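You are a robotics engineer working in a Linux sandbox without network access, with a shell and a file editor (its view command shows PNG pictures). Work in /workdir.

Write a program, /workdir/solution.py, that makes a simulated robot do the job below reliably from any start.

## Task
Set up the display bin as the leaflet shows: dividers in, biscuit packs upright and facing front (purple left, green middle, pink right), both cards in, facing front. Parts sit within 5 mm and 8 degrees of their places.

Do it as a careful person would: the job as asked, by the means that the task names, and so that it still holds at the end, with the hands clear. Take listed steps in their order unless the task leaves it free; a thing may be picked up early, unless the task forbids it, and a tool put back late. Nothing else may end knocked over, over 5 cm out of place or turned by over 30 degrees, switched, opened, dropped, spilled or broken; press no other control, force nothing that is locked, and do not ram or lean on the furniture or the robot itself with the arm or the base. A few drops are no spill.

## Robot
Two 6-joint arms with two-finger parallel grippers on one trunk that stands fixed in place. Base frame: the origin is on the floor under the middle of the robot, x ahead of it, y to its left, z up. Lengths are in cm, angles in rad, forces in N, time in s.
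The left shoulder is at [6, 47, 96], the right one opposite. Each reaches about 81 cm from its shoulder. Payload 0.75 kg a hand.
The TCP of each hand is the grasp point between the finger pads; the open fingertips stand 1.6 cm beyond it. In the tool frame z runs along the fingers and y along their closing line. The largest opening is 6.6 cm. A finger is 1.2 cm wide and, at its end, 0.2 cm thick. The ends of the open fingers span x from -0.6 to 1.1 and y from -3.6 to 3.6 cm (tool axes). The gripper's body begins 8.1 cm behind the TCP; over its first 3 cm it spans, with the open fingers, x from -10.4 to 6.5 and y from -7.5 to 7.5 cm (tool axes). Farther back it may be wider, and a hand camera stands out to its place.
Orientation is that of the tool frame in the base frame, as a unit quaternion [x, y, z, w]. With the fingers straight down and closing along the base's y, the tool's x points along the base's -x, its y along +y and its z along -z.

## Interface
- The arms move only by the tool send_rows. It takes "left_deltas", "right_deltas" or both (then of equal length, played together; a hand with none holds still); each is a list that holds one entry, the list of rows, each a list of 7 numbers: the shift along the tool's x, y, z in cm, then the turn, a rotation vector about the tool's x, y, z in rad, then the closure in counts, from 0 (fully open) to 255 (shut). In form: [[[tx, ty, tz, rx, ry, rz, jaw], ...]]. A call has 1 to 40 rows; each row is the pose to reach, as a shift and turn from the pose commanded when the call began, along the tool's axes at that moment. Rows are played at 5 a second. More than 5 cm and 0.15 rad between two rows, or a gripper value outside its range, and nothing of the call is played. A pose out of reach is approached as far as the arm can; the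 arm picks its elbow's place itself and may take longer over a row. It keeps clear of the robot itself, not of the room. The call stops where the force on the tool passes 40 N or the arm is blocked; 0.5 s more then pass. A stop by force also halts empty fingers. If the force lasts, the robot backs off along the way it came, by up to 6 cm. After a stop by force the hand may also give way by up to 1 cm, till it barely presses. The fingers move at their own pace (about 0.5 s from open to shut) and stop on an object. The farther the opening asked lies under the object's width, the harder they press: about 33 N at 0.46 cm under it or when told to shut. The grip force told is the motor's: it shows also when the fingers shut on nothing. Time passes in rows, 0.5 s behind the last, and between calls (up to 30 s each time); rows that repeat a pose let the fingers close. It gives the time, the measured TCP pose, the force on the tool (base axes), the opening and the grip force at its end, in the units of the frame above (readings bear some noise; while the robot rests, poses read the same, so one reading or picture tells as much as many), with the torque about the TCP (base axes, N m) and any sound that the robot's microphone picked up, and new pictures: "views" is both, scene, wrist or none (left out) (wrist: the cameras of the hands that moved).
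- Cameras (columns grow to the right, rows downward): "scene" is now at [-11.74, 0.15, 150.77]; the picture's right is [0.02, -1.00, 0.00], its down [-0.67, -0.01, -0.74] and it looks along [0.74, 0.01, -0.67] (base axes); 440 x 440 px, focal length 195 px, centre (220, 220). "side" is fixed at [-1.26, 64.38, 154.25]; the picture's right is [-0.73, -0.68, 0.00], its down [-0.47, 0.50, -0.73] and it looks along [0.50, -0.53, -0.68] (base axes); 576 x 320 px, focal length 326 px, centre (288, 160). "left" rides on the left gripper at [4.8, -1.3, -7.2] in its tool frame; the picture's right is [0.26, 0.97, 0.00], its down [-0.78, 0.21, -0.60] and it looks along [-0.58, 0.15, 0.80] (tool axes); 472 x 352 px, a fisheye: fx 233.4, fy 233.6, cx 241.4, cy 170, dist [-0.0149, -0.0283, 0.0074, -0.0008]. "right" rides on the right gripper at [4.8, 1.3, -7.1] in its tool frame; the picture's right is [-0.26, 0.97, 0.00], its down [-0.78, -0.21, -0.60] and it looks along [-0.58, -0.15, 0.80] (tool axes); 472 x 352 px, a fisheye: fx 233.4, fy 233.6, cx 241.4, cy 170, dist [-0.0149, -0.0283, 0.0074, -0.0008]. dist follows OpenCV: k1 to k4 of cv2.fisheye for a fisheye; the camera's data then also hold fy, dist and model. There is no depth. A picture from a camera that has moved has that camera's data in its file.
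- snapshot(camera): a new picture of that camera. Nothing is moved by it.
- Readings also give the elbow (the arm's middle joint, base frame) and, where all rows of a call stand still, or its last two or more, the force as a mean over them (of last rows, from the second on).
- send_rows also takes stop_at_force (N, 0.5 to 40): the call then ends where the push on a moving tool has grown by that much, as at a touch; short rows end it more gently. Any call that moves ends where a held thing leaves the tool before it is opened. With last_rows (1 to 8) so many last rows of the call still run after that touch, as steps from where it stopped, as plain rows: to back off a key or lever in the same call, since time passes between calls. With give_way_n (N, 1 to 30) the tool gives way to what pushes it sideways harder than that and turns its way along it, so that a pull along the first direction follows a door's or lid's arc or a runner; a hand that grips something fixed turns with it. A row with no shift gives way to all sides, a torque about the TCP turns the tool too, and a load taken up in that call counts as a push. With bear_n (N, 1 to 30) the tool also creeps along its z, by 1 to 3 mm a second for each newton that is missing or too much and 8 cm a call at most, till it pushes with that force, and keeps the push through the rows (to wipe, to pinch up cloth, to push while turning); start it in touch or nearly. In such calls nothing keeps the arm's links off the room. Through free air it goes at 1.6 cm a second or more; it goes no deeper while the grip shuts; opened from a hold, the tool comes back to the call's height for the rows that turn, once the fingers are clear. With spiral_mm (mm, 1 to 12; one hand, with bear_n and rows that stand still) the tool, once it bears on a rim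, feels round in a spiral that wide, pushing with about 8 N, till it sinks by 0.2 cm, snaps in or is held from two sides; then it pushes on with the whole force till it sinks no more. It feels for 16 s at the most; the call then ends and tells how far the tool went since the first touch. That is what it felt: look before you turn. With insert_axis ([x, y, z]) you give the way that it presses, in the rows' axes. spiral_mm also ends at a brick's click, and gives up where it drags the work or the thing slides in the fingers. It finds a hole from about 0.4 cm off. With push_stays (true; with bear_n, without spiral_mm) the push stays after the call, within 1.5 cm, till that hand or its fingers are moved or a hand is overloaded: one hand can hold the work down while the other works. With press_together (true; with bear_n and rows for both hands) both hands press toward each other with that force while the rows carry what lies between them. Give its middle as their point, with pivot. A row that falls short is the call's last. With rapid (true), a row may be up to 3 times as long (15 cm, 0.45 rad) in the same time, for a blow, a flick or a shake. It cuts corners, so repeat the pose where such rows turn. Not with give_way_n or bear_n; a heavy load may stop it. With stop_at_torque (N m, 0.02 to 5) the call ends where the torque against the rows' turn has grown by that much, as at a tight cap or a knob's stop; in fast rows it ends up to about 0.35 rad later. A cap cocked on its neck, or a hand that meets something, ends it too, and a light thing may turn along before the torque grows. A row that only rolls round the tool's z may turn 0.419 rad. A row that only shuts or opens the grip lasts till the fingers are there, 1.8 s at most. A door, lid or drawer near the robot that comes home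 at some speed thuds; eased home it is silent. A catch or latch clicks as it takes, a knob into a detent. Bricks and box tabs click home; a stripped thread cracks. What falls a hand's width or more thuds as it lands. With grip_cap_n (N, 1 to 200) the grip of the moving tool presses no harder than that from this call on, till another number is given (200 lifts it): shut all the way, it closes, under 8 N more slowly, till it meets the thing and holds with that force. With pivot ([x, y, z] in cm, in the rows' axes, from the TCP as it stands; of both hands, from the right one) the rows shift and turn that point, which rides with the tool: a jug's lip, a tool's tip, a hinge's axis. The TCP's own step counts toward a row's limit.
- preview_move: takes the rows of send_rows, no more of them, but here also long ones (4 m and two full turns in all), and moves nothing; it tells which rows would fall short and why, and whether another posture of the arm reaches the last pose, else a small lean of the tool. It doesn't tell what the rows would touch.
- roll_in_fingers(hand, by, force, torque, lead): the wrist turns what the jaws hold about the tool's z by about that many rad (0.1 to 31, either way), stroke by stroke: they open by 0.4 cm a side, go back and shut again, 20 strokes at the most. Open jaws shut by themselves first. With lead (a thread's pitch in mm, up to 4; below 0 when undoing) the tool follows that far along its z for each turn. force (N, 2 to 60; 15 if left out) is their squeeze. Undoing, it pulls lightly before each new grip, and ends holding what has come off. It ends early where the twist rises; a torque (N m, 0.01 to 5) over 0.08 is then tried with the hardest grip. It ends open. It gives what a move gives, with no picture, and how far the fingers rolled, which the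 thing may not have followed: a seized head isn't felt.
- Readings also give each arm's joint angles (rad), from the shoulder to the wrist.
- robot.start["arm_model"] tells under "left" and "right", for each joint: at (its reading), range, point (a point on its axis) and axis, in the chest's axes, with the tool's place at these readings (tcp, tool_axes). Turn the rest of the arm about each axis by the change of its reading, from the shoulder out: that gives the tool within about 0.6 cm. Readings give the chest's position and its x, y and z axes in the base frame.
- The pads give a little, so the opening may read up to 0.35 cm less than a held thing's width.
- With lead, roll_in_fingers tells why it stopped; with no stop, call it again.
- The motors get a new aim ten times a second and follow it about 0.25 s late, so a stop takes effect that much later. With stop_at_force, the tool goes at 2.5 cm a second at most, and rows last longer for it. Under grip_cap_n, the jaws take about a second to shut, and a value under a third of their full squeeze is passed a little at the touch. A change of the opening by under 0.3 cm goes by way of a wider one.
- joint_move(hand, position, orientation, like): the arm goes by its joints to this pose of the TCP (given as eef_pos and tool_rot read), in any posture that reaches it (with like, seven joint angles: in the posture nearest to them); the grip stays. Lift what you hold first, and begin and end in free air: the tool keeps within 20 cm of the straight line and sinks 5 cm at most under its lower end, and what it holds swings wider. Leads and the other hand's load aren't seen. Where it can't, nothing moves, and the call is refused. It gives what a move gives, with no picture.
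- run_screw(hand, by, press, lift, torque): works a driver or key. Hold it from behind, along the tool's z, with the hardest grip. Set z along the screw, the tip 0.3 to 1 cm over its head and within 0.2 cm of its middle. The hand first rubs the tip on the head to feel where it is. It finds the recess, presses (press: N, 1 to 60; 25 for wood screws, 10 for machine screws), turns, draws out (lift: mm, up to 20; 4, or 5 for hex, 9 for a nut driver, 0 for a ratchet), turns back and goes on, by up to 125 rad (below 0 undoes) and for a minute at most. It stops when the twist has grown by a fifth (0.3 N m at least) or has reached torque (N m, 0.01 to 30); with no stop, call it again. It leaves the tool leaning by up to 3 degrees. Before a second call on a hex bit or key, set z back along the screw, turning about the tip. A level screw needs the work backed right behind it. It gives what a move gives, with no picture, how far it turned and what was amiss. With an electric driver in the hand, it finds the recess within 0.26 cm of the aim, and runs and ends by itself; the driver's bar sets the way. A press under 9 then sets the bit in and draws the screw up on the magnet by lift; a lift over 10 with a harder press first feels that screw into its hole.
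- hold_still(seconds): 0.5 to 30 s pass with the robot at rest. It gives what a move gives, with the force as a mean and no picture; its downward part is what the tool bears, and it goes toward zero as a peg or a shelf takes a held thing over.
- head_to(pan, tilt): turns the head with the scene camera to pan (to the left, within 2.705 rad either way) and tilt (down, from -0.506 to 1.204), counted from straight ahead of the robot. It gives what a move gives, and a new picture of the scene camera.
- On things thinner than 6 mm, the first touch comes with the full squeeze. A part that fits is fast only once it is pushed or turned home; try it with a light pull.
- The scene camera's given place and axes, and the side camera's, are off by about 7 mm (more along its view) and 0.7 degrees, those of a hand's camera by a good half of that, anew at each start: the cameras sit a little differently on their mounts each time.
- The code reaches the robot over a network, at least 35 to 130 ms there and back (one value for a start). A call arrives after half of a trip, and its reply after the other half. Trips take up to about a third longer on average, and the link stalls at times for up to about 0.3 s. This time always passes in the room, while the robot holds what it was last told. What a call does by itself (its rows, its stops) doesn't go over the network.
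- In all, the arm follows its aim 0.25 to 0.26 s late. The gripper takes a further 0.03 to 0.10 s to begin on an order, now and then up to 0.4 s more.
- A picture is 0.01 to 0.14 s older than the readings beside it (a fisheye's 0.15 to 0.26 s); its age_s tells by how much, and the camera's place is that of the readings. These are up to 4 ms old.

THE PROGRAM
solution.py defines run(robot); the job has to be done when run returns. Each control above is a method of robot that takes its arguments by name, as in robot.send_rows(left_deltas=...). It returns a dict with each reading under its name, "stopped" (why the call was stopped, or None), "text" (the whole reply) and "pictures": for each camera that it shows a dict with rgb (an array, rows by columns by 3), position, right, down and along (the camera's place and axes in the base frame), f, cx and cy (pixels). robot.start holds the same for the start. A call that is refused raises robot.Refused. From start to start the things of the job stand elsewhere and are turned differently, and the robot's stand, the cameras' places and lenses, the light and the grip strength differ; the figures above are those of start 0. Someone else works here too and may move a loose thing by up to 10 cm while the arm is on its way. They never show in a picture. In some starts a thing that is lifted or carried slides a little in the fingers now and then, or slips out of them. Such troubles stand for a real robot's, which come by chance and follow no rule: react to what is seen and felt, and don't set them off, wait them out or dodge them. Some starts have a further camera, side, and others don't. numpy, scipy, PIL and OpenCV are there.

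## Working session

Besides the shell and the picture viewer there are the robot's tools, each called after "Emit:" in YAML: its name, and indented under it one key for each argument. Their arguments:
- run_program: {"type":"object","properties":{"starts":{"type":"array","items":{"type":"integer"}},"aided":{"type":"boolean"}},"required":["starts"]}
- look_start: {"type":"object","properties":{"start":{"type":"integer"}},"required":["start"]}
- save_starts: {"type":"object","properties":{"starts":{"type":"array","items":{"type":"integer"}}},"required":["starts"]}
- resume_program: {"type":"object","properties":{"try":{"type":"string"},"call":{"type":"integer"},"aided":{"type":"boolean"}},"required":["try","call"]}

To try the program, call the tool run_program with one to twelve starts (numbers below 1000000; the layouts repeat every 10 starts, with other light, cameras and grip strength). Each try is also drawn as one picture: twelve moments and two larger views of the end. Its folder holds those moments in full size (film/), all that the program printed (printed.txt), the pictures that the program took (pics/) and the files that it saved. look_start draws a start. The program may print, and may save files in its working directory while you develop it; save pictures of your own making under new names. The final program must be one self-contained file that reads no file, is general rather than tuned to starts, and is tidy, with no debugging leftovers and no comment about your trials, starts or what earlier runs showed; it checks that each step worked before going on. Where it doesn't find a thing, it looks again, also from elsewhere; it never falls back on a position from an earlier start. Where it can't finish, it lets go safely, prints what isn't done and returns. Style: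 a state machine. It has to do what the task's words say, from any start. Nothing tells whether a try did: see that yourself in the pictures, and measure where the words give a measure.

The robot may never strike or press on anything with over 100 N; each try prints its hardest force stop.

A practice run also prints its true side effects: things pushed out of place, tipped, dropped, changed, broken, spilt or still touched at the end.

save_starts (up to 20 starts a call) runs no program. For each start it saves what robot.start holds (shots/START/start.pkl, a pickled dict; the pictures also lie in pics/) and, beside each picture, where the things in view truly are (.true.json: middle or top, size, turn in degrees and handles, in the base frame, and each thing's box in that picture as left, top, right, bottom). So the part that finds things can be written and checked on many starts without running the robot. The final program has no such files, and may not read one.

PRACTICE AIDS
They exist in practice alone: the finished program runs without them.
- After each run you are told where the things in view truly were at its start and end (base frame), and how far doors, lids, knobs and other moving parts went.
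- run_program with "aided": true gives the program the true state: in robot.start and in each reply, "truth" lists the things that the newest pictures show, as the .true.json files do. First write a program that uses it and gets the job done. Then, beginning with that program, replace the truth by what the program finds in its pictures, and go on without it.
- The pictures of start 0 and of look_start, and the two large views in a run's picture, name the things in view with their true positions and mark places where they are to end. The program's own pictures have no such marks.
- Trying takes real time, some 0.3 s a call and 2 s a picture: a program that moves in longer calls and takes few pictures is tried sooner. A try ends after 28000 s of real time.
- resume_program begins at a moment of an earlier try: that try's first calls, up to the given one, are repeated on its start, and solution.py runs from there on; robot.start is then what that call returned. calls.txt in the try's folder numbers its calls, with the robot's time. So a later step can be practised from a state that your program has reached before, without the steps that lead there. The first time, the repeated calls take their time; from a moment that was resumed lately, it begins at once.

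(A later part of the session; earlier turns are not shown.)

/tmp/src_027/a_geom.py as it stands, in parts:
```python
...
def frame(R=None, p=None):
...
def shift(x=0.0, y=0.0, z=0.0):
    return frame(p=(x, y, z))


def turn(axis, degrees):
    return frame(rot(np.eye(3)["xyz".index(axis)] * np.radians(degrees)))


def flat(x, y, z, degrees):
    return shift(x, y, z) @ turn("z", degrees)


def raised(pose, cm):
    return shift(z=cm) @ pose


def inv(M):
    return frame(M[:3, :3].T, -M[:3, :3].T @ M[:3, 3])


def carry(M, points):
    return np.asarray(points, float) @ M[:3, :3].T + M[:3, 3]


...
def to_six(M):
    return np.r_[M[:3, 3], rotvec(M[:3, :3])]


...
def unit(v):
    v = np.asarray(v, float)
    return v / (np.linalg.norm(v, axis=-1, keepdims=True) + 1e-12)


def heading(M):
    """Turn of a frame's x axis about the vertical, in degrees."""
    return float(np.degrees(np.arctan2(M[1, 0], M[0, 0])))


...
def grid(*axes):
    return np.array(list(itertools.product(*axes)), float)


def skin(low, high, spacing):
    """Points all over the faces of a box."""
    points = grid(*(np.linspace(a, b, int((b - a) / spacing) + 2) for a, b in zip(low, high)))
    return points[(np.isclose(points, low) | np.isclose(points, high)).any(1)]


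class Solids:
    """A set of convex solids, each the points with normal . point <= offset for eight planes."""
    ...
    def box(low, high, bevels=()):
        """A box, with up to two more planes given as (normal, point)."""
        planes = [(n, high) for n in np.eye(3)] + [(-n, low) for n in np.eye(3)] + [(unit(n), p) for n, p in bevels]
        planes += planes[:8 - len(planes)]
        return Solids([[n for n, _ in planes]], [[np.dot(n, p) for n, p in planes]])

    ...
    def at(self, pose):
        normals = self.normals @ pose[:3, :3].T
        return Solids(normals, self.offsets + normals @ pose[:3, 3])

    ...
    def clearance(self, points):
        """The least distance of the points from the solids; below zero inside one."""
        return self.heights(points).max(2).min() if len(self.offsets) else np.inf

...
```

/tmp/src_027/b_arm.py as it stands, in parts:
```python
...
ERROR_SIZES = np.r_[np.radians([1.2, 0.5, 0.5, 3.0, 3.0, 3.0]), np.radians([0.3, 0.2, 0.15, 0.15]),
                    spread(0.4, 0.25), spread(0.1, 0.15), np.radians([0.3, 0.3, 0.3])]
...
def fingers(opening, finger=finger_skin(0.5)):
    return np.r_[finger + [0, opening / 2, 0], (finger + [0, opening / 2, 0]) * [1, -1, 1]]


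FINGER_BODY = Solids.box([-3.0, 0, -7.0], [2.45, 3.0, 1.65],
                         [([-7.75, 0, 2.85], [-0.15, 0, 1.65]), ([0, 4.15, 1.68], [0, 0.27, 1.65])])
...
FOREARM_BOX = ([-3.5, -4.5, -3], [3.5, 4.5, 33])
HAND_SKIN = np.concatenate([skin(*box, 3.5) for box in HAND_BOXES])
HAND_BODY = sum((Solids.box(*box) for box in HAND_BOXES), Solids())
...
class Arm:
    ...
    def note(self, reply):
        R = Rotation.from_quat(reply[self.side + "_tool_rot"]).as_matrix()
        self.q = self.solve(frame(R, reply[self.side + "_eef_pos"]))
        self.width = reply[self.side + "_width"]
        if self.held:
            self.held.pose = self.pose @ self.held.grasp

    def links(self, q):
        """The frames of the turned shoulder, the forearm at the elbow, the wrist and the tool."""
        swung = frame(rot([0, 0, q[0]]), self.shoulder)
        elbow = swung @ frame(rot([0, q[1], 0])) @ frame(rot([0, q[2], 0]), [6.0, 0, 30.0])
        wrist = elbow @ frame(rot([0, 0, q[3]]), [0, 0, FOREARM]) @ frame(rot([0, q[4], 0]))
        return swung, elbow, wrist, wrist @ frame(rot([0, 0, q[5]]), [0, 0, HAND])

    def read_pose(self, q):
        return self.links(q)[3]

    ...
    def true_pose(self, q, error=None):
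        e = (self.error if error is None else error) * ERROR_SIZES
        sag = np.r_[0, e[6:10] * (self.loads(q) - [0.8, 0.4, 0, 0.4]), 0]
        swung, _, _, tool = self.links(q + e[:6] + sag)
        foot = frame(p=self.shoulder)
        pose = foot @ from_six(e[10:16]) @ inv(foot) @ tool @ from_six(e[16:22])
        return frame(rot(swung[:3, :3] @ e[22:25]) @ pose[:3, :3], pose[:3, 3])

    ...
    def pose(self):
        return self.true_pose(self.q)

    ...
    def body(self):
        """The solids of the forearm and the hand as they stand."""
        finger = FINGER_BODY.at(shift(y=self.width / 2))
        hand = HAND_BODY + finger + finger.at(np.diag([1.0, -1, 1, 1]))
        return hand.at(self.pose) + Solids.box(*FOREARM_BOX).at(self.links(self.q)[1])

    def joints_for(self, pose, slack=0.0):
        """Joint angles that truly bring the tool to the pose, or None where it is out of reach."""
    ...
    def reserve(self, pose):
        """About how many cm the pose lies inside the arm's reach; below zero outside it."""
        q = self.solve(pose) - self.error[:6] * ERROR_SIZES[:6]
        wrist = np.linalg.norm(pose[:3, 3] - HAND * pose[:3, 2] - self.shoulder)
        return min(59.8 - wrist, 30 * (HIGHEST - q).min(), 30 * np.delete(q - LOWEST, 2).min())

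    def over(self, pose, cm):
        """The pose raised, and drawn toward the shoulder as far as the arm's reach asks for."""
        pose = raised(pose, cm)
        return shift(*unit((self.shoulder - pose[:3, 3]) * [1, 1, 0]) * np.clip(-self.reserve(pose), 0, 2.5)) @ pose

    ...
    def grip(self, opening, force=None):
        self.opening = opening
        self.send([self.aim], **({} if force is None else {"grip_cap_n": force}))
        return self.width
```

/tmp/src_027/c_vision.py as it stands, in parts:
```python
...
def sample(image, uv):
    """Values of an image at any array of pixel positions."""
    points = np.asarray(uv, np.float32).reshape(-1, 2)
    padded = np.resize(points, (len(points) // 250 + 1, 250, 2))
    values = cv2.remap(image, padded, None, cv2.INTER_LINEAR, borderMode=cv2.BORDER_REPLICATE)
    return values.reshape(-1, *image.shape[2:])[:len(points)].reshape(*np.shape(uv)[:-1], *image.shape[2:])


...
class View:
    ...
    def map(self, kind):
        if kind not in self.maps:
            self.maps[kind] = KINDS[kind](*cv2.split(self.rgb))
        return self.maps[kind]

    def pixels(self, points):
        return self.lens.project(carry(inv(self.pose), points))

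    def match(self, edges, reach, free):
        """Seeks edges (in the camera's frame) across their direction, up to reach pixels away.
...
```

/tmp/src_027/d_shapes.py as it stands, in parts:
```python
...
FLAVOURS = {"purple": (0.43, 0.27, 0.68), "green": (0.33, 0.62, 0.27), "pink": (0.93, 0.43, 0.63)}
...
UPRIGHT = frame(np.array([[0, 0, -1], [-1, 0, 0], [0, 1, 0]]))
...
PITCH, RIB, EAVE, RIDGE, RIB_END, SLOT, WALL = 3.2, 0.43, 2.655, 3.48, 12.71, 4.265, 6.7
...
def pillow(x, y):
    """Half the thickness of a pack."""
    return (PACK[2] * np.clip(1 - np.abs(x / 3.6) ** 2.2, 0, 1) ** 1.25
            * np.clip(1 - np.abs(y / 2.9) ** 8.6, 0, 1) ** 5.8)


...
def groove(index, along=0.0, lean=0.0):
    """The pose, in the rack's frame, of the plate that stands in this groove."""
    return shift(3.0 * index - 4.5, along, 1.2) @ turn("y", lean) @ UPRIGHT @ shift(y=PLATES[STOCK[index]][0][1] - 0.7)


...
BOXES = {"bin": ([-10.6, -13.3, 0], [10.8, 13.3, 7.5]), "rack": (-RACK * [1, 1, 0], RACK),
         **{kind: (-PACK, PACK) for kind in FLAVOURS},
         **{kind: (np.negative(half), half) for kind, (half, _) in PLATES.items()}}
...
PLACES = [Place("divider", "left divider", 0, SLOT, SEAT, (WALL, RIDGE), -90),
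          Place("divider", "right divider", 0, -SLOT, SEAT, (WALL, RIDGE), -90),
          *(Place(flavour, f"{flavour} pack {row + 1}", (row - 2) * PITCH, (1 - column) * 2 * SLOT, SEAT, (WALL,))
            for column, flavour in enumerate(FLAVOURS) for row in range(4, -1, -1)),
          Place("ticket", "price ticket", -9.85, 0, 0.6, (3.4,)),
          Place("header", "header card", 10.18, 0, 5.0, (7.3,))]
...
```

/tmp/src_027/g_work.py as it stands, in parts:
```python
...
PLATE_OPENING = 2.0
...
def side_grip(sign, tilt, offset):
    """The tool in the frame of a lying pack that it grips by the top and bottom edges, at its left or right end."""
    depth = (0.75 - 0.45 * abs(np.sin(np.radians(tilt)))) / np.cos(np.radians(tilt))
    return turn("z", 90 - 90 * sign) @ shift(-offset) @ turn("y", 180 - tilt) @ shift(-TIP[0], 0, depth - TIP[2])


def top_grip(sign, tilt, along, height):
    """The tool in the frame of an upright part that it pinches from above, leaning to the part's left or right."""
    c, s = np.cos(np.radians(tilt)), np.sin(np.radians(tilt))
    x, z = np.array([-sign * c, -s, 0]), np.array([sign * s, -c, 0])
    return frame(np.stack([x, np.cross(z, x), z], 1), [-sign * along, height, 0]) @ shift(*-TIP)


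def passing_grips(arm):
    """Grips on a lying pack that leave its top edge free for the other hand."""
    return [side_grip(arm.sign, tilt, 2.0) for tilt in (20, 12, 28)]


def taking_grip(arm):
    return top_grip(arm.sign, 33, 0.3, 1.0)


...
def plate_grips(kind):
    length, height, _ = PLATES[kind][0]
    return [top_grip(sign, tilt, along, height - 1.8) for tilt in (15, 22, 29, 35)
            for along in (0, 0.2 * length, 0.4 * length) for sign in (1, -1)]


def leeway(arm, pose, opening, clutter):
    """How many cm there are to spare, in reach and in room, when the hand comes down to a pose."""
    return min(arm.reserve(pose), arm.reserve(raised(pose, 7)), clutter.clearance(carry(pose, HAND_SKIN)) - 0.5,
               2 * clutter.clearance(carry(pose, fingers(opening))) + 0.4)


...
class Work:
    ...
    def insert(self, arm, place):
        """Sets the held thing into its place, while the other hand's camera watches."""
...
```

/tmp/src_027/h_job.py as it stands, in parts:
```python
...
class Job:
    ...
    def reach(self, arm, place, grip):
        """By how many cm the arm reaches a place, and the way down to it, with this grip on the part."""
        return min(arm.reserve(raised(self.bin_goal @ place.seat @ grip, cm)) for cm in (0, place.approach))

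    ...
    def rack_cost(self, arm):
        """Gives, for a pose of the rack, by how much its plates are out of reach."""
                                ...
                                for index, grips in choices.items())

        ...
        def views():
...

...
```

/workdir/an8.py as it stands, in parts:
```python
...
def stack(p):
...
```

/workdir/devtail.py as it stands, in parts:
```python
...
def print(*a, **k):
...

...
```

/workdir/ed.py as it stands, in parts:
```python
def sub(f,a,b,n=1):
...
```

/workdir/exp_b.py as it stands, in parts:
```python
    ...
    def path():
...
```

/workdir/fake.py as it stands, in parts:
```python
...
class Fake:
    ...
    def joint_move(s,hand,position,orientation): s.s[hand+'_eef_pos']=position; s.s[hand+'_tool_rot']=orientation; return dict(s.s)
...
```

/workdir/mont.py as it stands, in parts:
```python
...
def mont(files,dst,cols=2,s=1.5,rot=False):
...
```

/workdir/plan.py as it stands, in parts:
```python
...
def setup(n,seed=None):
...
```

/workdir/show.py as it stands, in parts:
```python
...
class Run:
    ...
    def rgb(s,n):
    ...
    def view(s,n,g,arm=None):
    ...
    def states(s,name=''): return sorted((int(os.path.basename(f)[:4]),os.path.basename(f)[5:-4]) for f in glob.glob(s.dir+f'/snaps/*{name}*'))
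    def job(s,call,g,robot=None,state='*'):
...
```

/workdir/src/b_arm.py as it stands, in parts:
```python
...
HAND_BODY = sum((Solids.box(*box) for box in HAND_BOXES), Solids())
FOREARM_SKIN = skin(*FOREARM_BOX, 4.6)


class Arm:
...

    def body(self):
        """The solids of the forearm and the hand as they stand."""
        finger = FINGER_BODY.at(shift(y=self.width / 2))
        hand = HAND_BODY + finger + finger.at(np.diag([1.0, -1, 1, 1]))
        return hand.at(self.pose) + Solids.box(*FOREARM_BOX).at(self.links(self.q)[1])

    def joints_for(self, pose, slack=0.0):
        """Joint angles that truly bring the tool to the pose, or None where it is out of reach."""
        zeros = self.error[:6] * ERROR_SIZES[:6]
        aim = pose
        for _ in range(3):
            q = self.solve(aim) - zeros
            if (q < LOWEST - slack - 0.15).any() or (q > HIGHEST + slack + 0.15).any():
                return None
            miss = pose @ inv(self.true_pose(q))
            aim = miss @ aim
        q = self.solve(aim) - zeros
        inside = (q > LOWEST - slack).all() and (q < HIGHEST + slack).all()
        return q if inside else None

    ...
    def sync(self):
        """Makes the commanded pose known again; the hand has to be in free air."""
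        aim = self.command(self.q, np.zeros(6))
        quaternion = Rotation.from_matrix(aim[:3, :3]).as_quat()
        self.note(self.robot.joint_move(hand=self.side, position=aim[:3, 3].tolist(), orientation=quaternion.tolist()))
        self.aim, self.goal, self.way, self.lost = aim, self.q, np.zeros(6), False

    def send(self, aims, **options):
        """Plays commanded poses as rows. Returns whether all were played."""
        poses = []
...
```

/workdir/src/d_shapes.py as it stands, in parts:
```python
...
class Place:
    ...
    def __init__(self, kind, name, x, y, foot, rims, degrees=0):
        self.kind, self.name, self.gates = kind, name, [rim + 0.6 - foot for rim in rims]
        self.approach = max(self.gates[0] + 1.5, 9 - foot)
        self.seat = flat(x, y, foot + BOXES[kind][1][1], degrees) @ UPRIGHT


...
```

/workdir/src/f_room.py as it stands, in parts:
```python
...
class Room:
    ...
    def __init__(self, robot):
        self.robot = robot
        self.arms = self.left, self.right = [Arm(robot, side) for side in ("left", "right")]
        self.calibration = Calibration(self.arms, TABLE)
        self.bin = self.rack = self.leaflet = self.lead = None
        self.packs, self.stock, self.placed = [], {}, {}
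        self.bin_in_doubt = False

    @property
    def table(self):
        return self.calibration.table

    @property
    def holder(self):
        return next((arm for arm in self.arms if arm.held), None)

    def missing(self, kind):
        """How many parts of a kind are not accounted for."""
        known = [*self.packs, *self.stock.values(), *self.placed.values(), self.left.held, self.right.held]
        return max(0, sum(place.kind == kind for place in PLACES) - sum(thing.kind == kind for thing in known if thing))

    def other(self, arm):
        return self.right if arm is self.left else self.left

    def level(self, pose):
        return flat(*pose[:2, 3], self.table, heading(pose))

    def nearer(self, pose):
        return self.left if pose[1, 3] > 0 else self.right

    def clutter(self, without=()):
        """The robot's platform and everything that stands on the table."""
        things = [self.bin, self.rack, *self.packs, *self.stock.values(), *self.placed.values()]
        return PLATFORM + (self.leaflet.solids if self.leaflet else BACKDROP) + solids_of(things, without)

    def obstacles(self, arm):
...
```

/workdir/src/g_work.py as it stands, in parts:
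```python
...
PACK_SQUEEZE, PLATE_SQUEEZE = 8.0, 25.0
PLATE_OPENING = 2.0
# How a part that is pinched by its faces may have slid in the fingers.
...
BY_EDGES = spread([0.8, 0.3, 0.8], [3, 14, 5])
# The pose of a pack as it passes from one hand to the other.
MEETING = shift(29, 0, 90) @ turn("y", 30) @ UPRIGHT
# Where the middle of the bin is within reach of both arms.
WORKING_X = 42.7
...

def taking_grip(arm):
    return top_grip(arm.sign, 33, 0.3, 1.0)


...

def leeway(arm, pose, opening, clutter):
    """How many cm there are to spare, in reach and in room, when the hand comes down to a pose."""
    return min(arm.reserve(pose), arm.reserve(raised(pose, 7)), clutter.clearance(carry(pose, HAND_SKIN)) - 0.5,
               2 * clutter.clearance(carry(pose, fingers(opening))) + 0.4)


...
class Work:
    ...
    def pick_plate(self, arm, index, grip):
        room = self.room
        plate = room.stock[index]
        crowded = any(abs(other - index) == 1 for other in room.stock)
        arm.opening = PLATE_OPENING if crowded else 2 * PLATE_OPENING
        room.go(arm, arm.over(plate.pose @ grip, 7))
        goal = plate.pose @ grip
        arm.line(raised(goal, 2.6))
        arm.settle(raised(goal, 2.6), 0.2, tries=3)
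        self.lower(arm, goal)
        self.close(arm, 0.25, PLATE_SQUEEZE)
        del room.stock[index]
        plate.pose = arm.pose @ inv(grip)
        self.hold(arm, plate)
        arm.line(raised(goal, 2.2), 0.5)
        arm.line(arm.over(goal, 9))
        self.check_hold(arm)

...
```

```bash
cd /workdir; python show.py 027_start23 a 2 1.4 1525-1550 | tail -1; cat > /tmp/t.py <<'E'
import sys; sys.path.insert(0,'/workdir')
from tr import *
r=Run('027_start29'); job=r.job(899,g); room=job.room; L,R=room.arms
for a in room.arms:
    print(a.side,a.q.round(2),[l[:3,3].round(1) for l in a.links(a.q)])
print(r.calls[899][3]['text'][:900])
print('clear',R.body().clearance(L.skin(L.q)),L.body().clearance(R.skin(R.q)))
print(L.pose.round(2),R.pose.round(2))
E
python /tmp/t.py
```

```text
[1528, 1530, 1544, 1546]
left [-1.57  0.08  1.8   1.08  0.9  -2.7 ] [array([ 6., 47., 96.]), array([  6. ,  38.6, 125.4]), array([  6. ,  10. , 116.3]), array([ 19.9,   0.4, 105.5])]
right [ 1.13  0.79  1.17 -0.26  1.41  2.6 ] [array([  6., -47.,  96.]), array([ 16.9, -23.9, 112.9]), array([ 28.8,   1.2, 101.7]), array([31.7, -4.6, 82.8])]
time: 1572.3
left_eef_pos: [19.86, 0.43, 105.51]
left_tool_rot: [-0.245, 0.842, -0.373, 0.303]
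left_wrist_force: [0.3, -2.7, -1.0]
left_ft_torque: [-0.08, 0.08, -0.09]
left_width: 6.6
left_gripper_force: 0.1
left_joint angles: [1.569, 0.084, 0.0, 1.796, -1.082, 0.901, 2.695]
left_elbow: [6.0, 38.63, 125.4]
right_eef_pos: [31.62, -4.74, 82.58]
right_tool_rot: [0.634, 0.755, -0.069, 0.152]
right_wrist_force: [-1.4, -3.1, 0.4]
right_ft_torque: [0.14, 0.02, 0.04]
right_width: 0.19
right_gripper_force: 21.1
right_joint angles: [1.129, 0.792, 0.0, 1.168, -0.262, 1.403, 2.599]
right_elbow: [16.9, -23.89, 112.81]
left joints allow a turn about the tool's z of: [5.76, -0.349]
chest position: [-0.02, 0.0, 96.01]
chest axes: [[1.0, 0.0, 0.0], [0.0, 1.0, 0.0], [0.0, 0.0, 1.0]]
head pan, tilt: [-0.099, 0.801]
stops so far: 1
stopped in row 29 (left hand): the arm was blocked (arm near the other arm);
clear 1.0770779260347965 2.074024391173552
[[ -0.72  -0.18   0.67  18.83]
 [ -0.62   0.59  -0.51   0.02]
 [ -0.3   -0.78  -0.54 105.6 ]
 [  0.     0.     0.     1.  ]] [[-0.08  1.    0.02 31.65]
 [ 0.96  0.08 -0.26 -5.43]
 [-0.26 -0.   -0.97 83.1 ]
 [ 0.    0.    0.    1.  ]]
```

View /workdir/v/a.png

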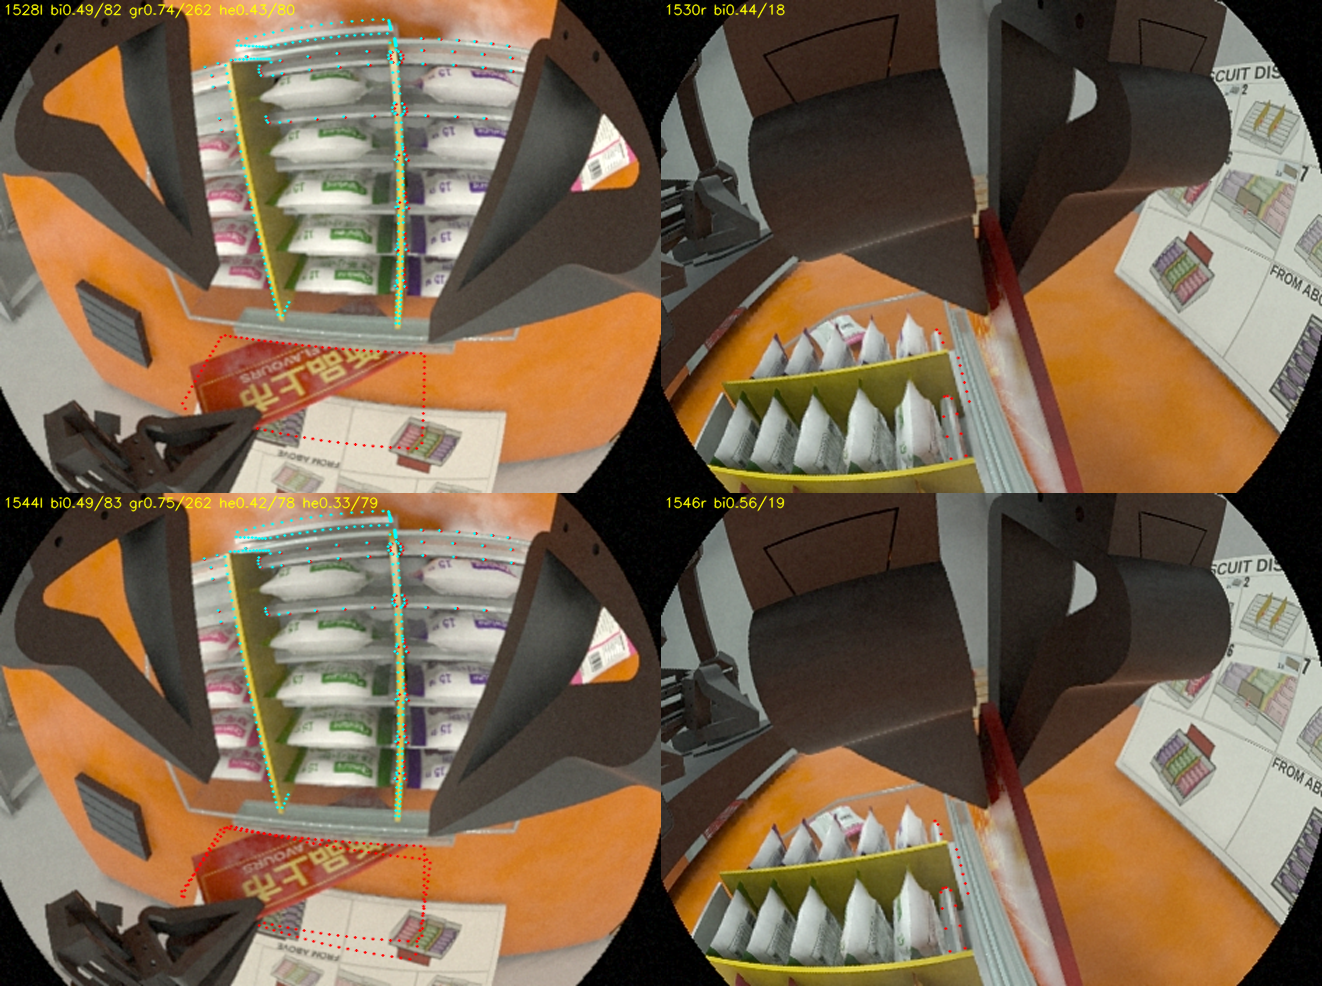

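```bash
cd /workdir
cat > t28.py <<'E'
from tr import *
r=Run('027_start23'); P=flat(37.8,20.3,75.05,126); out=[]
for n,v in r.views.items():
    if n<644: continue
    e=v['pose'][:3,3]; d=e-P[:3,3]
    if np.linalg.norm(d)<26 and unit(d)[2]>.6:
        V=r.view(n,g); V.pose=v['pose']
        c=carry(P,grid([-4,0,4],[-3,0,3],[.5]))
        if sample(V.free,V.pixels(c)).min()>.99: out.append((np.linalg.norm(d)/unit(d)[2]**2,n,V))
out.sort(key=lambda o:o[0]); print([(round(o[0]),o[1]) for o in out][:30])
ims=[]
for _,n,V in out[:6]:
    y,x=np.meshgrid(np.arange(4,-4,-1/45),np.arange(-5,5,1/45),indexing='ij')
    pts=carry(P,np.stack([x,y,pillow(x,y)],-1)); im=cv2.remap(r.rgb(n),V.pixels(pts).astype(np.float32),None,cv2.INTER_CUBIC); ims.append(im)
mont(ims,'v/a.png',3,1)
E
python t28.py; cat devtools.py | head -30; cat plan.py
```

```text
[(32, 653), (36, 650)]
"""development helpers: loading the sources, recording, snapshots, drawing"""
import glob, pickle, os, sys, json, types, numpy as np, cv2
np.set_printoptions(precision=2,suppress=True,linewidth=170)
NS={}
def source(): return ''.join(open(f).read() for f in sorted(glob.glob('/workdir/src/*.py')))
def load_src(g):
    for f in sorted(glob.glob('/workdir/src/*.py')): exec(compile(open(f).read(),f,'exec'),g)
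    NS['g']=g
def truth(s):
    seen={}
    for c in ['scene','side','left','right']:
        try: d=json.load(open(f'/workdir/shots/{s%10}/pics/000_{c}.true.json'))
        except Exception: continue
        for t in d['things']: seen[(t['name'],tuple(t['centre']))]=t
    return list(seen.values())
def paint(view,items,s=1.5,gam=.8):
    """items: (shape, pose[, colour])"""
    g=NS['g']; im=cv2.resize((255*(np.clip(view.rgb-6,0,255)/255.)**gam).astype(np.uint8),None,fx=s,fy=s,interpolation=cv2.INTER_CUBIC)
    for it in items:
        e=it[0](g['carry'](g['inv'](it[1]),view.pose[:3,3]),view).at(it[1])
        if not len(e.points): continue
        uv=view.pixels(e.points); fr=g['sample'](view.free,uv)>.99
        for a,f in zip(uv,fr):
            if f: cv2.circle(im,tuple(((a+.5)*s*16-8).astype(int)),14,it[2] if len(it)>2 else (0,255,255),-1,cv2.LINE_AA,4)
    return im
"""planning-level dry run: ideal vision and physics. plan.py layout[:seed] ..."""
from devtools import *
from fake import Fake
import time, collections
g={}; load_src(g); globals().update({k:v for k,v in g.items() if k[0]!='_'})
L=pickle.load(open('/workdir/layouts.pkl','rb'))
LEAF={0:(70.6,1),2:(71.8,2),5:(72.5,-1),9:(73.1,-5.3)}
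def ideal():
    Arm.command=lambda s,q,w:s.read_pose(q)
    Room.look=lambda s,a:None
    Room.observe=lambda s,v:[s.bin,*s.packs]
    Room.sight_rack=lambda s,v,cm:True
    Room.sight_display=lambda s,v,cm:s.bin.pose
    class F: score=1;count=50;hits=50
    def refit(s,t,*a,**k): f=F(); f.pose=t.pose; return f
    Room.refit=refit
    def fit(shape,views,guess,*a,**k): f=F(); f.pose=guess; return f
    g['Fit']=fit
    Room.sight_plate=lambda s,i,v:True
    Work.fits=lambda s,a,w:True
    g['print']=lambda *a:None if str(a[0]).startswith(('  ','placed','push from')) else print('   ',*a)
def setup(n,seed=None):
    l=L[n]; job=Job(Fake(n)); room=job.room; job.calibrated=True; rng=np.random.default_rng(seed)
    for a in room.arms: a.error=np.zeros_like(a.error); a.error[3:6]=rng.uniform(-1.2,1.2,3)*(seed is not None)
    room.bin=Thing('bin',flat(*l['bin'][:2,3],74,heading(l['bin']))); room.rack=Thing('rack',flat(*l['rack'][0][:2],74,l['rack'][1]))
    room.stock={i:Thing(k,room.rack.pose@groove(i)) for i,k in enumerate(STOCK)}
    room.leaflet=Thing('leaflet',flat(*LEAF.get(n,(71.5,l['bin'][1,3]+2)),74,0))
    room.packs=[Thing(k,flat(*p[:2,3],75.03,heading(p))) for k,p in l['packs']]
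    if len(room.packs)<15: room.packs.append(Thing('pink',flat(50,-21,75.03,-85)))
    if seed is not None:
        for p in rng.choice(room.packs,3,False):
            for _ in range(100):
                a=rng.uniform(0,6.28); d=rng.uniform(4,10); P=shift(d*np.cos(a),d*np.sin(a))@p.pose@turn('z',rng.uniform(-180,180))
                if room.clutter([p]).clearance(carry(P,p.skin))>.3 and abs(P[1,3]-l['bin'][1,3])<53 and np.hypot(P[0,3]-6,abs(P[1,3])-47)<73 and P[0,3]>25: p.pose=P; break
    for a in room.arms: room.park(a)
    return job
if __name__=='__main__':
    ideal()
    for arg in sys.argv[1:]:
        n,*seed=map(int,arg.split(':')); job=setup(n,*seed); t=time.time(); C=collections.Counter(); T=collections.Counter()
        while job.state:
            s=job.state; t1=time.time(); job.step(); C[s]+=1; T[s]=max(T[s],time.time()-t1)
            if s=='put_down' and job.picker and job.pack.pose[1,3]*job.picker.sign<0: print('    across',job.pack.pose[:2,3],heading(job.pack.pose))
        print(arg,'undone',job.undone,{k:C[k] for k in('shift_pack','push_pack','pull_rack','return_rack','recover')},'%.0fs'%(time.time()-t),'slowest',[(k,round(v,1)) for k,v in T.most_common(2)])
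```

View /workdir/v/a.png

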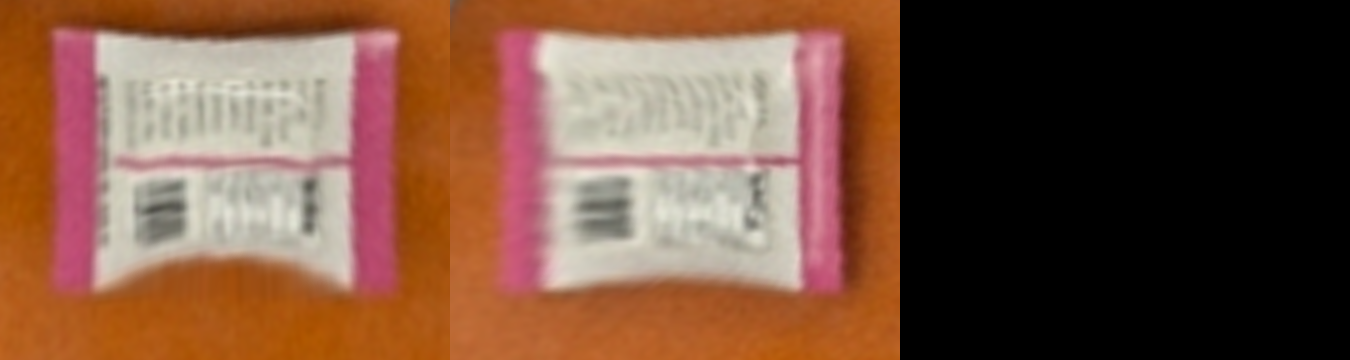

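```bash
cd /workdir; cat > /tmp/t.py <<'E'
import sys; sys.path.insert(0,'/workdir')
from tr import *
for name in ('027_start27','027_start25'):
    r=Run(name); c=[c for c,s in r.states('recover')][-1]; job=r.job(c,g,state='recover'); room=job.room; arm=room.right
    pl=room.stock[3]; print(name,c,room.rack.pose[:2,3],heading(room.rack.pose),(to_six(inv(room.rack.pose@groove(3))@pl.pose)*[10,10,10,57,57,57]).round(1),job.rack_cost(arm)(room.rack.pose), np.degrees(arm.error[:6]*ERROR_SIZES[:6]).round(1))
    G=plate_grips('header')
    for i,gr in enumerate(G):
        if job.reach(arm,PLACES[-1],gr)>0: print('  ',i,'tilt',(15,22,29,35)[i//6],'along',i//2%3,'sign',i%2,'place %.1f'%job.reach(arm,PLACES[-1],gr),'rack %.1f'%arm.reserve(pl.pose@gr),'upright %.1f'%arm.reserve(room.rack.pose@groove(3)@gr),'raised %.1f'%arm.reserve(raised(pl.pose@gr,7)),'over %.1f'%arm.reserve(arm.over(pl.pose@gr,7)),arm.joints_for(arm.over(pl.pose@gr,7),.04) is not None)
E
python /tmp/t.py
```

```text
027_start27 911 [ 71.31 -31.23] -38.69415817245584 [ 0.1  0.5 -4.1 -6.9  0.3 -0.1] 0.4842651864560992 [ 0.7 -0.1  0.1 -0.5 -0.6 -2.3]
   15 tilt 29 along 1 sign 1 place 0.2 rack -4.7 upright -4.6 raised -4.8 over -2.4 False
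   17 tilt 29 along 2 sign 1 place 1.2 rack -4.7 upright -4.2 raised -3.8 over -1.4 False
   19 tilt 35 along 0 sign 1 place 0.7 rack -5.2 upright -5.2 raised -4.3 over -1.9 False
   21 tilt 35 along 1 sign 1 place 1.6 rack -5.2 upright -2.3 raised -3.3 over -1.7 False
   23 tilt 35 along 2 sign 1 place 2.6 rack -5.2 upright 0.5 raised -2.4 over -0.1 True
027_start25 979 [ 62.39 -35.64] -8.139200886804513 [ 0.4  0.5 -3.6 -6.5  0.2 -0.2] 0.08715789399806795 [ 0.8 -0.2  0.2 -0.3 -0.7  0.3]
   5 tilt 15 along 2 sign 1 place 0.2 rack -3.8 upright -0.1 raised -4.0 over -1.6 False
   9 tilt 22 along 1 sign 1 place 0.8 rack -4.2 upright 0.1 raised -3.6 over -1.2 False
   11 tilt 22 along 2 sign 1 place 1.7 rack -4.2 upright 0.3 raised -3.4 over -1.0 False
   13 tilt 29 along 0 sign 1 place 1.5 rack -4.7 upright 0.3 raised -3.2 over -0.8 False
   15 tilt 29 along 1 sign 1 place 2.3 rack -4.7 upright 0.5 raised -3.0 over -0.6 False
   17 tilt 29 along 2 sign 1 place 3.1 rack -4.7 upright 0.7 raised -2.8 over -0.4 True
   19 tilt 35 along 0 sign 1 place 2.7 rack -5.3 upright 0.6 raised -2.7 over -0.2 True
   21 tilt 35 along 1 sign 1 place 3.5 rack -5.3 upright 0.8 raised -2.5 over -0.1 True
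   23 tilt 35 along 2 sign 1 place 4.3 rack -5.3 upright 0.9 raised -2.4 over -0.1 True
```

```bash
cd /workdir; cat > t29.py <<'E'
import glob,re,numpy as np,sys
np.set_printoptions(precision=1,suppress=True,linewidth=170)
D={}
for f in sorted(glob.glob(f'runs/{sys.argv[1]}*/trace.txt')):
    for l in open(f):
        m=re.match(r'placed (.*) ([\d.]+)/(\d+) \[(.*)\]',l)
        if m:
            k='pack' if 'pack' in m[1] else m[1].split()[-1]
            D.setdefault(k,[]).append([float(m[2])*100,int(m[3]),*map(float,m[4].split())])
for k,v in D.items():
    v=np.array(v); print(k,len(v)); print('  min',v.min(0),'\n  5% ',np.percentile(v,5,0),'\n  med',np.median(v,0),'\n  95%',np.percentile(v,95,0),'\n  max',v.max(0))
E
python t29.py 027
```

```text
divider 22
  min [79.  48.  -1.7  0.8 -0.8 -1.5 -0.6 -1.9] 
  5%  [82.2 48.  -1.6  0.9 -0.7 -1.3 -0.3 -0.9] 
  med [92.  53.5  0.2  1.3 -0.2 -0.3  0.2 -0.6] 
  95% [98.  72.   0.9  1.9  0.1  0.5  1.  -0.2] 
  max [99.  72.   1.1  1.9  0.2  0.6  1.2 -0. ]
pack 176
  min [56.  31.  -3.3 -1.9 -2.5 -1.3 -1.7 -0.9] 
  5%  [81.  32.  -1.7 -1.4 -1.  -0.4 -1.3 -0.4] 
  med [91.  33.   0.1 -0.7 -0.2  0.2 -0.1  0.1] 
  95% [97.2 39.   2.3  0.1  0.4  0.7  1.2  0.8] 
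  max [100.   40.    3.1   1.1   0.6   1.2   1.8   1. ]
ticket 10
  min [94.  66.  -0.7  0.2 -1.1 -1.7 -0.7 -0.3] 
  5%  [95.3 66.  -0.3  0.4 -1.  -1.1 -0.7 -0.2] 
  med [98.5 66.   0.3  1.1 -0.2 -0.1 -0.3  0.3] 
  95% [100.   66.    0.9   1.7   0.    2.6   0.4   0.6] 
  max [100.   66.    0.9   2.2   0.    2.6   0.6   0.7]
card 8
  min [64.  81.  -1.5  0.6 -0.   0.4 -0.6 -0.8] 
  5%  [65.4 82.8 -1.3  0.6  0.   0.5 -0.6 -0.7] 
  med [72.5 88.5 -0.2  1.2  0.5  0.9  0.1 -0.2] 
  95% [83.2 90.   0.9  1.6  1.   2.3  1.5  0.3] 
  max [85.  90.   1.1  1.6  1.   2.3  1.7  0.4]
```

```bash
cd /workdir; cat ed.py; cat fake.py; python - <<'E'
from ed import sub
sub('b_arm','FOREARM_BOX = ([-3.5, -4.5, -3], [3.5, 4.5, 33])','FOREARM_BOX = ([-5, -6, -3], [5, 6, 33])')
E
```

```text
def sub(f,a,b,n=1):
    f='/workdir/src/'+f if '/' not in f else f
    s=open(f).read(); assert a in s,(f,a); open(f,'w').write(s.replace(a,b,n))
"""dry run of solution.py against a kinematic stand-in (no pictures)"""
import pickle, numpy as np, sys, os
from scipy.spatial.transform import Rotation as Rot
class Fake:
    class Refused(Exception): pass
    def __init__(s,n=0):
        s.start=pickle.load(open(f'/workdir/shots/{n}/start.pkl','rb')); s.s={k:v for k,v in s.start.items() if k!='pictures'}; s.s['stopped']=None; s.s['text']=''
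    def joint_move(s,hand,position,orientation): s.s[hand+'_eef_pos']=position; s.s[hand+'_tool_rot']=orientation; return dict(s.s)
    def send_rows(s,**k):
        for h in('left','right'):
            if h+'_deltas' in k:
                rows=np.array(k[h+'_deltas'][0]); r=rows[-1]; R=Rot.from_quat(s.s[h+'_tool_rot']); s.s['time']+=.2*len(rows)+.5
                assert np.linalg.norm(np.diff(np.r_[[np.zeros(7)],rows][:,:3],axis=0),axis=1).max()<5
                s.s[h+'_eef_pos']=np.array(s.s[h+'_eef_pos'])+R.apply(r[:3]); s.s[h+'_tool_rot']=(R*Rot.from_rotvec(r[3:6])).as_quat(); s.s[h+'_width']=6.6*(1-r[6]/255) or 2.
        return dict(s.s)
    def hold_still(s,seconds): return dict(s.s)
    def snapshot(s,camera): return {'pictures':{camera:s.start['pictures'][camera]},'text':''}
if __name__=='__main__':
    os.makedirs('/tmp/fk',exist_ok=True); os.chdir('/tmp/fk'); g={'__name__':'solution'}; exec(compile(open('/workdir/solution.py').read(),'/workdir/solution.py','exec'),g)
    g['calibrate_mount']=lambda *a:True
    f=Fake()
    if g['RESUME']:
        for a in g['_load'](g['RESUME'],None)[1].room.arms: f.joint_move(a.side,a.aim[:3,3],Rot.from_matrix(a.aim[:3,:3]).as_quat())
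    g['Arm'].command=lambda s,q,w:s.read_pose(q)
    g['run'](f)Traceback (most recent call last):
  File "<stdin>", line 2, in <module>
  File "/workdir/ed.py", line 3, in sub
    s=open(f).read(); assert a in s,(f,a); open(f,'w').write(s.replace(a,b,n))
      ~~~~^^^
FileNotFoundError: [Errno 2] No such file or directory: '/workdir/src/b_arm'
```

```bash
cd /workdir; cat > ed.py <<'E'
import glob
def path(f): return glob.glob('/workdir/src/'+f+'*')[0] if '/' not in f else f
def sub(f,a,b,n=1):
    f=path(f); s=open(f).read(); assert a in s,(f,a); open(f,'w').write(s.replace(a,b,n))
def between(f,a,b,new):
    """replaces from the start of a up to (not including) b"""
    f=path(f); s=open(f).read(); i=s.index(a); j=s.index(b,i+1) if b else len(s); open(f,'w').write(s[:i]+new+s[j:])
E
python - <<'E'
from ed import *
sub('b','FOREARM_BOX = ([-3.5, -4.5, -3], [3.5, 4.5, 33])','FOREARM_BOX = ([-5, -6, -3], [5, 6, 33])')
sub('b','''FOREARM_SKIN = skin(*FOREARM_BOX, 4.6)
''','''FOREARM_SKIN, FOREARM_BODY = skin(*FOREARM_BOX, 5.1), Solids.box(*FOREARM_BOX)


def finger_bodies(opening):
    finger = FINGER_BODY.at(shift(y=opening / 2))
    return finger + finger.at(np.diag([1.0, -1, 1, 1]))
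''')
between('b','    def body(self):','    def joints_for','''    def body(self, q=None):
        """The solids of the forearm and the hand, as they stand or at the given joint angles."""
        q = self.q if q is None else q
        return (HAND_BODY + finger_bodies(self.width)).at(self.true_pose(q)) + FOREARM_BODY.at(self.links(q)[1])

''')
between('b','        self.note(self.robot.joint_move(','        self.aim, self.goal, self.way, self.lost','''        try:
            self.note(self.robot.joint_move(hand=self.side, position=aim[:3, 3].tolist(), orientation=quaternion.tolist()))
        except self.robot.Refused:
            aim = self.read_pose(self.q)
''')
between('e','    @property\n    def width(self):','    @property\n    def solids','''    @property
    def half(self):
        return np.asarray(BOXES[self.kind][1])

    @property
    def flip(self):
        """The turn that brings a lying thing's z up."""
        return turn("x", 0 if self.pose[2, 2] > 0 else 180)

    @property
    def by_edges(self):
        """Whether it is held by two edges and not by its faces."""
        return abs(self.grasp[1, 2]) < 0.7

    @property
    def width(self):
        """The thing's size along the closing line of the hand that holds it."""
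        return 2 * self.half[1 if self.by_edges else 2]

''')
sub('d','''        self.approach = max(self.gates[0] + 1.5, 9 - foot)
        self.seat = flat(x, y, foot + BOXES[kind][1][1], degrees) @ UPRIGHT
''','''        self.approach, self.ledge = max(self.gates[0] + 1.5, 9 - foot), RIDGE if kind in FLAVOURS else rims[-1]
        self.seat = flat(x, y, foot + BOXES[kind][1][1], degrees) @ UPRIGHT

    def admits(self, grip):
        """Whether a hand that holds the part with this grip stays clear of the bin."""
        tips, body = carry(self.seat @ grip, fingers(2 * BOXES[self.kind][1][2])), carry(self.seat @ grip, HAND_SKIN)
        beside = (np.abs(tips[:, 1] - self.seat[1, 3]) > SLOT - 0.2) & (self.kind in FLAVOURS)
        return abs(grip[2, 1]) > 0.9 and body[:, 2].min() > WALL - 0.4 and (tips[:, 2] > np.where(beside, WALL, self.ledge - 0.3)).all()
''')
between('g','# The pose of a pack as it passes','# Where the middle','''# Poses in which a part may pass from one hand to the other, the usual one first.
MEETINGS = [shift(27.5, 0, 90) @ turn("y", 30) @ UPRIGHT] + [
    shift(x, 0, z) @ turn("z", yaw) @ turn("y", pitch) @ turn("x", roll) @ UPRIGHT for x, z in ((27.5, 90), (31, 97))
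    for yaw, pitch, roll in grid(range(-180, 180, 30), range(-90, 91, 15), range(-180, 180, 30))]
''')
between('g','def taking_grip(arm):','def leeway(','''SHIFTING_GRIPS = [side_grip(sign, tilt, offset) for tilt, offset in ((10, 0.5), (0, 0), (20, 1.5), (30, 2), (40, 2.3), (48, 2.9))
                  for sign in (1, -1)]


def setting_grips(kind, arm):
    """Pinches at a part's top edge with which to set it into the bin, best first."""
    length, height, _ = BOXES[kind][1]
    if kind in FLAVOURS:
        return [top_grip(sign, tilt, along, 1.0) for sign in (arm.sign, -arm.sign) for tilt in (33, 24, 12) for along in (0.3, 1.0)]
    return [top_grip(sign, tilt, along, height - 1.8) for along in (0, 0.2 * length, 0.4 * length)
            for tilt in (15, 22, 29, 35) for sign in (1, -1)]


def holding_grips(kind):
    """Pinches at a part's ends and bottom edge, by which to hold it while the other hand takes a new grip."""
    length, height, _ = BOXES[kind][1]
    return [turn("z", edge) @ top_grip(sign, tilt, 0, extent - 2.1) for tilt in (0, 25, -25)
            for edge, extent in ((90, length), (-90, length), (180, height)) for sign in (1, -1)]


def hands_apart(kind, held, taken):
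    """Whether one hand has room to pinch a part that the other holds, both grips given in the part's frame."""
    _, height, thickness = BOXES[kind][1]
    holder, taker = finger_bodies(2 * (thickness if abs(held[2, 1]) > 0.7 else height) + 0.8), inv(held) @ taken
    tips, body = carry(taker, np.r_[fingers(2 * thickness), fingers(2 * thickness + PLAY)]), carry(taker, HAND_SKIN)
    return holder.clearance(tips) > 0.15 and min(holder.clearance(body), HAND_BODY.clearance(np.r_[tips, body])) > 0.8


''')
sub('g','PLATE_OPENING = 2.0','# By how much the fingers open wider than a part that they are about to pinch.\nPLAY = 1.7')
s=open(path('g')).read().replace('arm.opening = PLATE_OPENING if crowded else 2 * PLATE_OPENING','arm.opening = 2 * plate.half[2] + (PLAY if crowded else 2 * PLAY)').replace('PLATE_OPENING','2 * RIB + 1.1'); open(path('g'),'w').write(s)
E
cat > /tmp/t.py <<'E'
import sys; sys.path.insert(0,'/workdir')
from plan import *
job=setup(0); L,R=job.room.arms
held=passing_grips(R)[0]; taken=setting_grips('pink',L)[0]; kind='pink'
for held in passing_grips(R):
    _, height, thickness = BOXES[kind][1]
    holder, taker = finger_bodies(2 * height + 0.8), inv(held) @ taken
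    tips, body = carry(taker, np.r_[fingers(2 * thickness), fingers(2 * thickness + PLAY)]), carry(taker, HAND_SKIN)
    print(holder.clearance(tips),holder.clearance(body), HAND_BODY.clearance(np.r_[tips, body]))
for p in PLACES[0],PLACES[2],PLACES[-2],PLACES[-1]: print(p.name,[int(p.admits(x)) for x in setting_grips(p.kind,L)])
print(len(MEETINGS))
for a,gr in ((R,held),(L,taken),(L,taken@shift(z=-6))): print(a.reserve(MEETINGS[0]@gr))
E
python /tmp/t.py
```

```text
1.4904515148100597 3.7767706116560698 2.5767706116560696
1.1106822274704935 3.7767706116560698 2.5767706116560696
1.3812315442179743 4.1234890606522185 3.1610328395687577
left divider [1, 1, 1, 1, 1, 1, 1, 1, 1, 1, 1, 1, 1, 1, 1, 1, 1, 1, 1, 1, 1, 1, 1, 1]
purple pack 5 [1, 1, 1, 1, 1, 1, 1, 1, 1, 1, 1, 1]
price ticket [1, 1, 1, 1, 1, 1, 1, 1, 1, 1, 1, 1, 1, 1, 1, 1, 1, 1, 1, 1, 1, 1, 1, 1]
header card [1, 1, 1, 1, 1, 1, 1, 1, 1, 1, 1, 1, 1, 1, 1, 1, 1, 1, 1, 1, 1, 1, 1, 1]
3745
14.336736307232133
11.611009092368967
11.035244711863449
```

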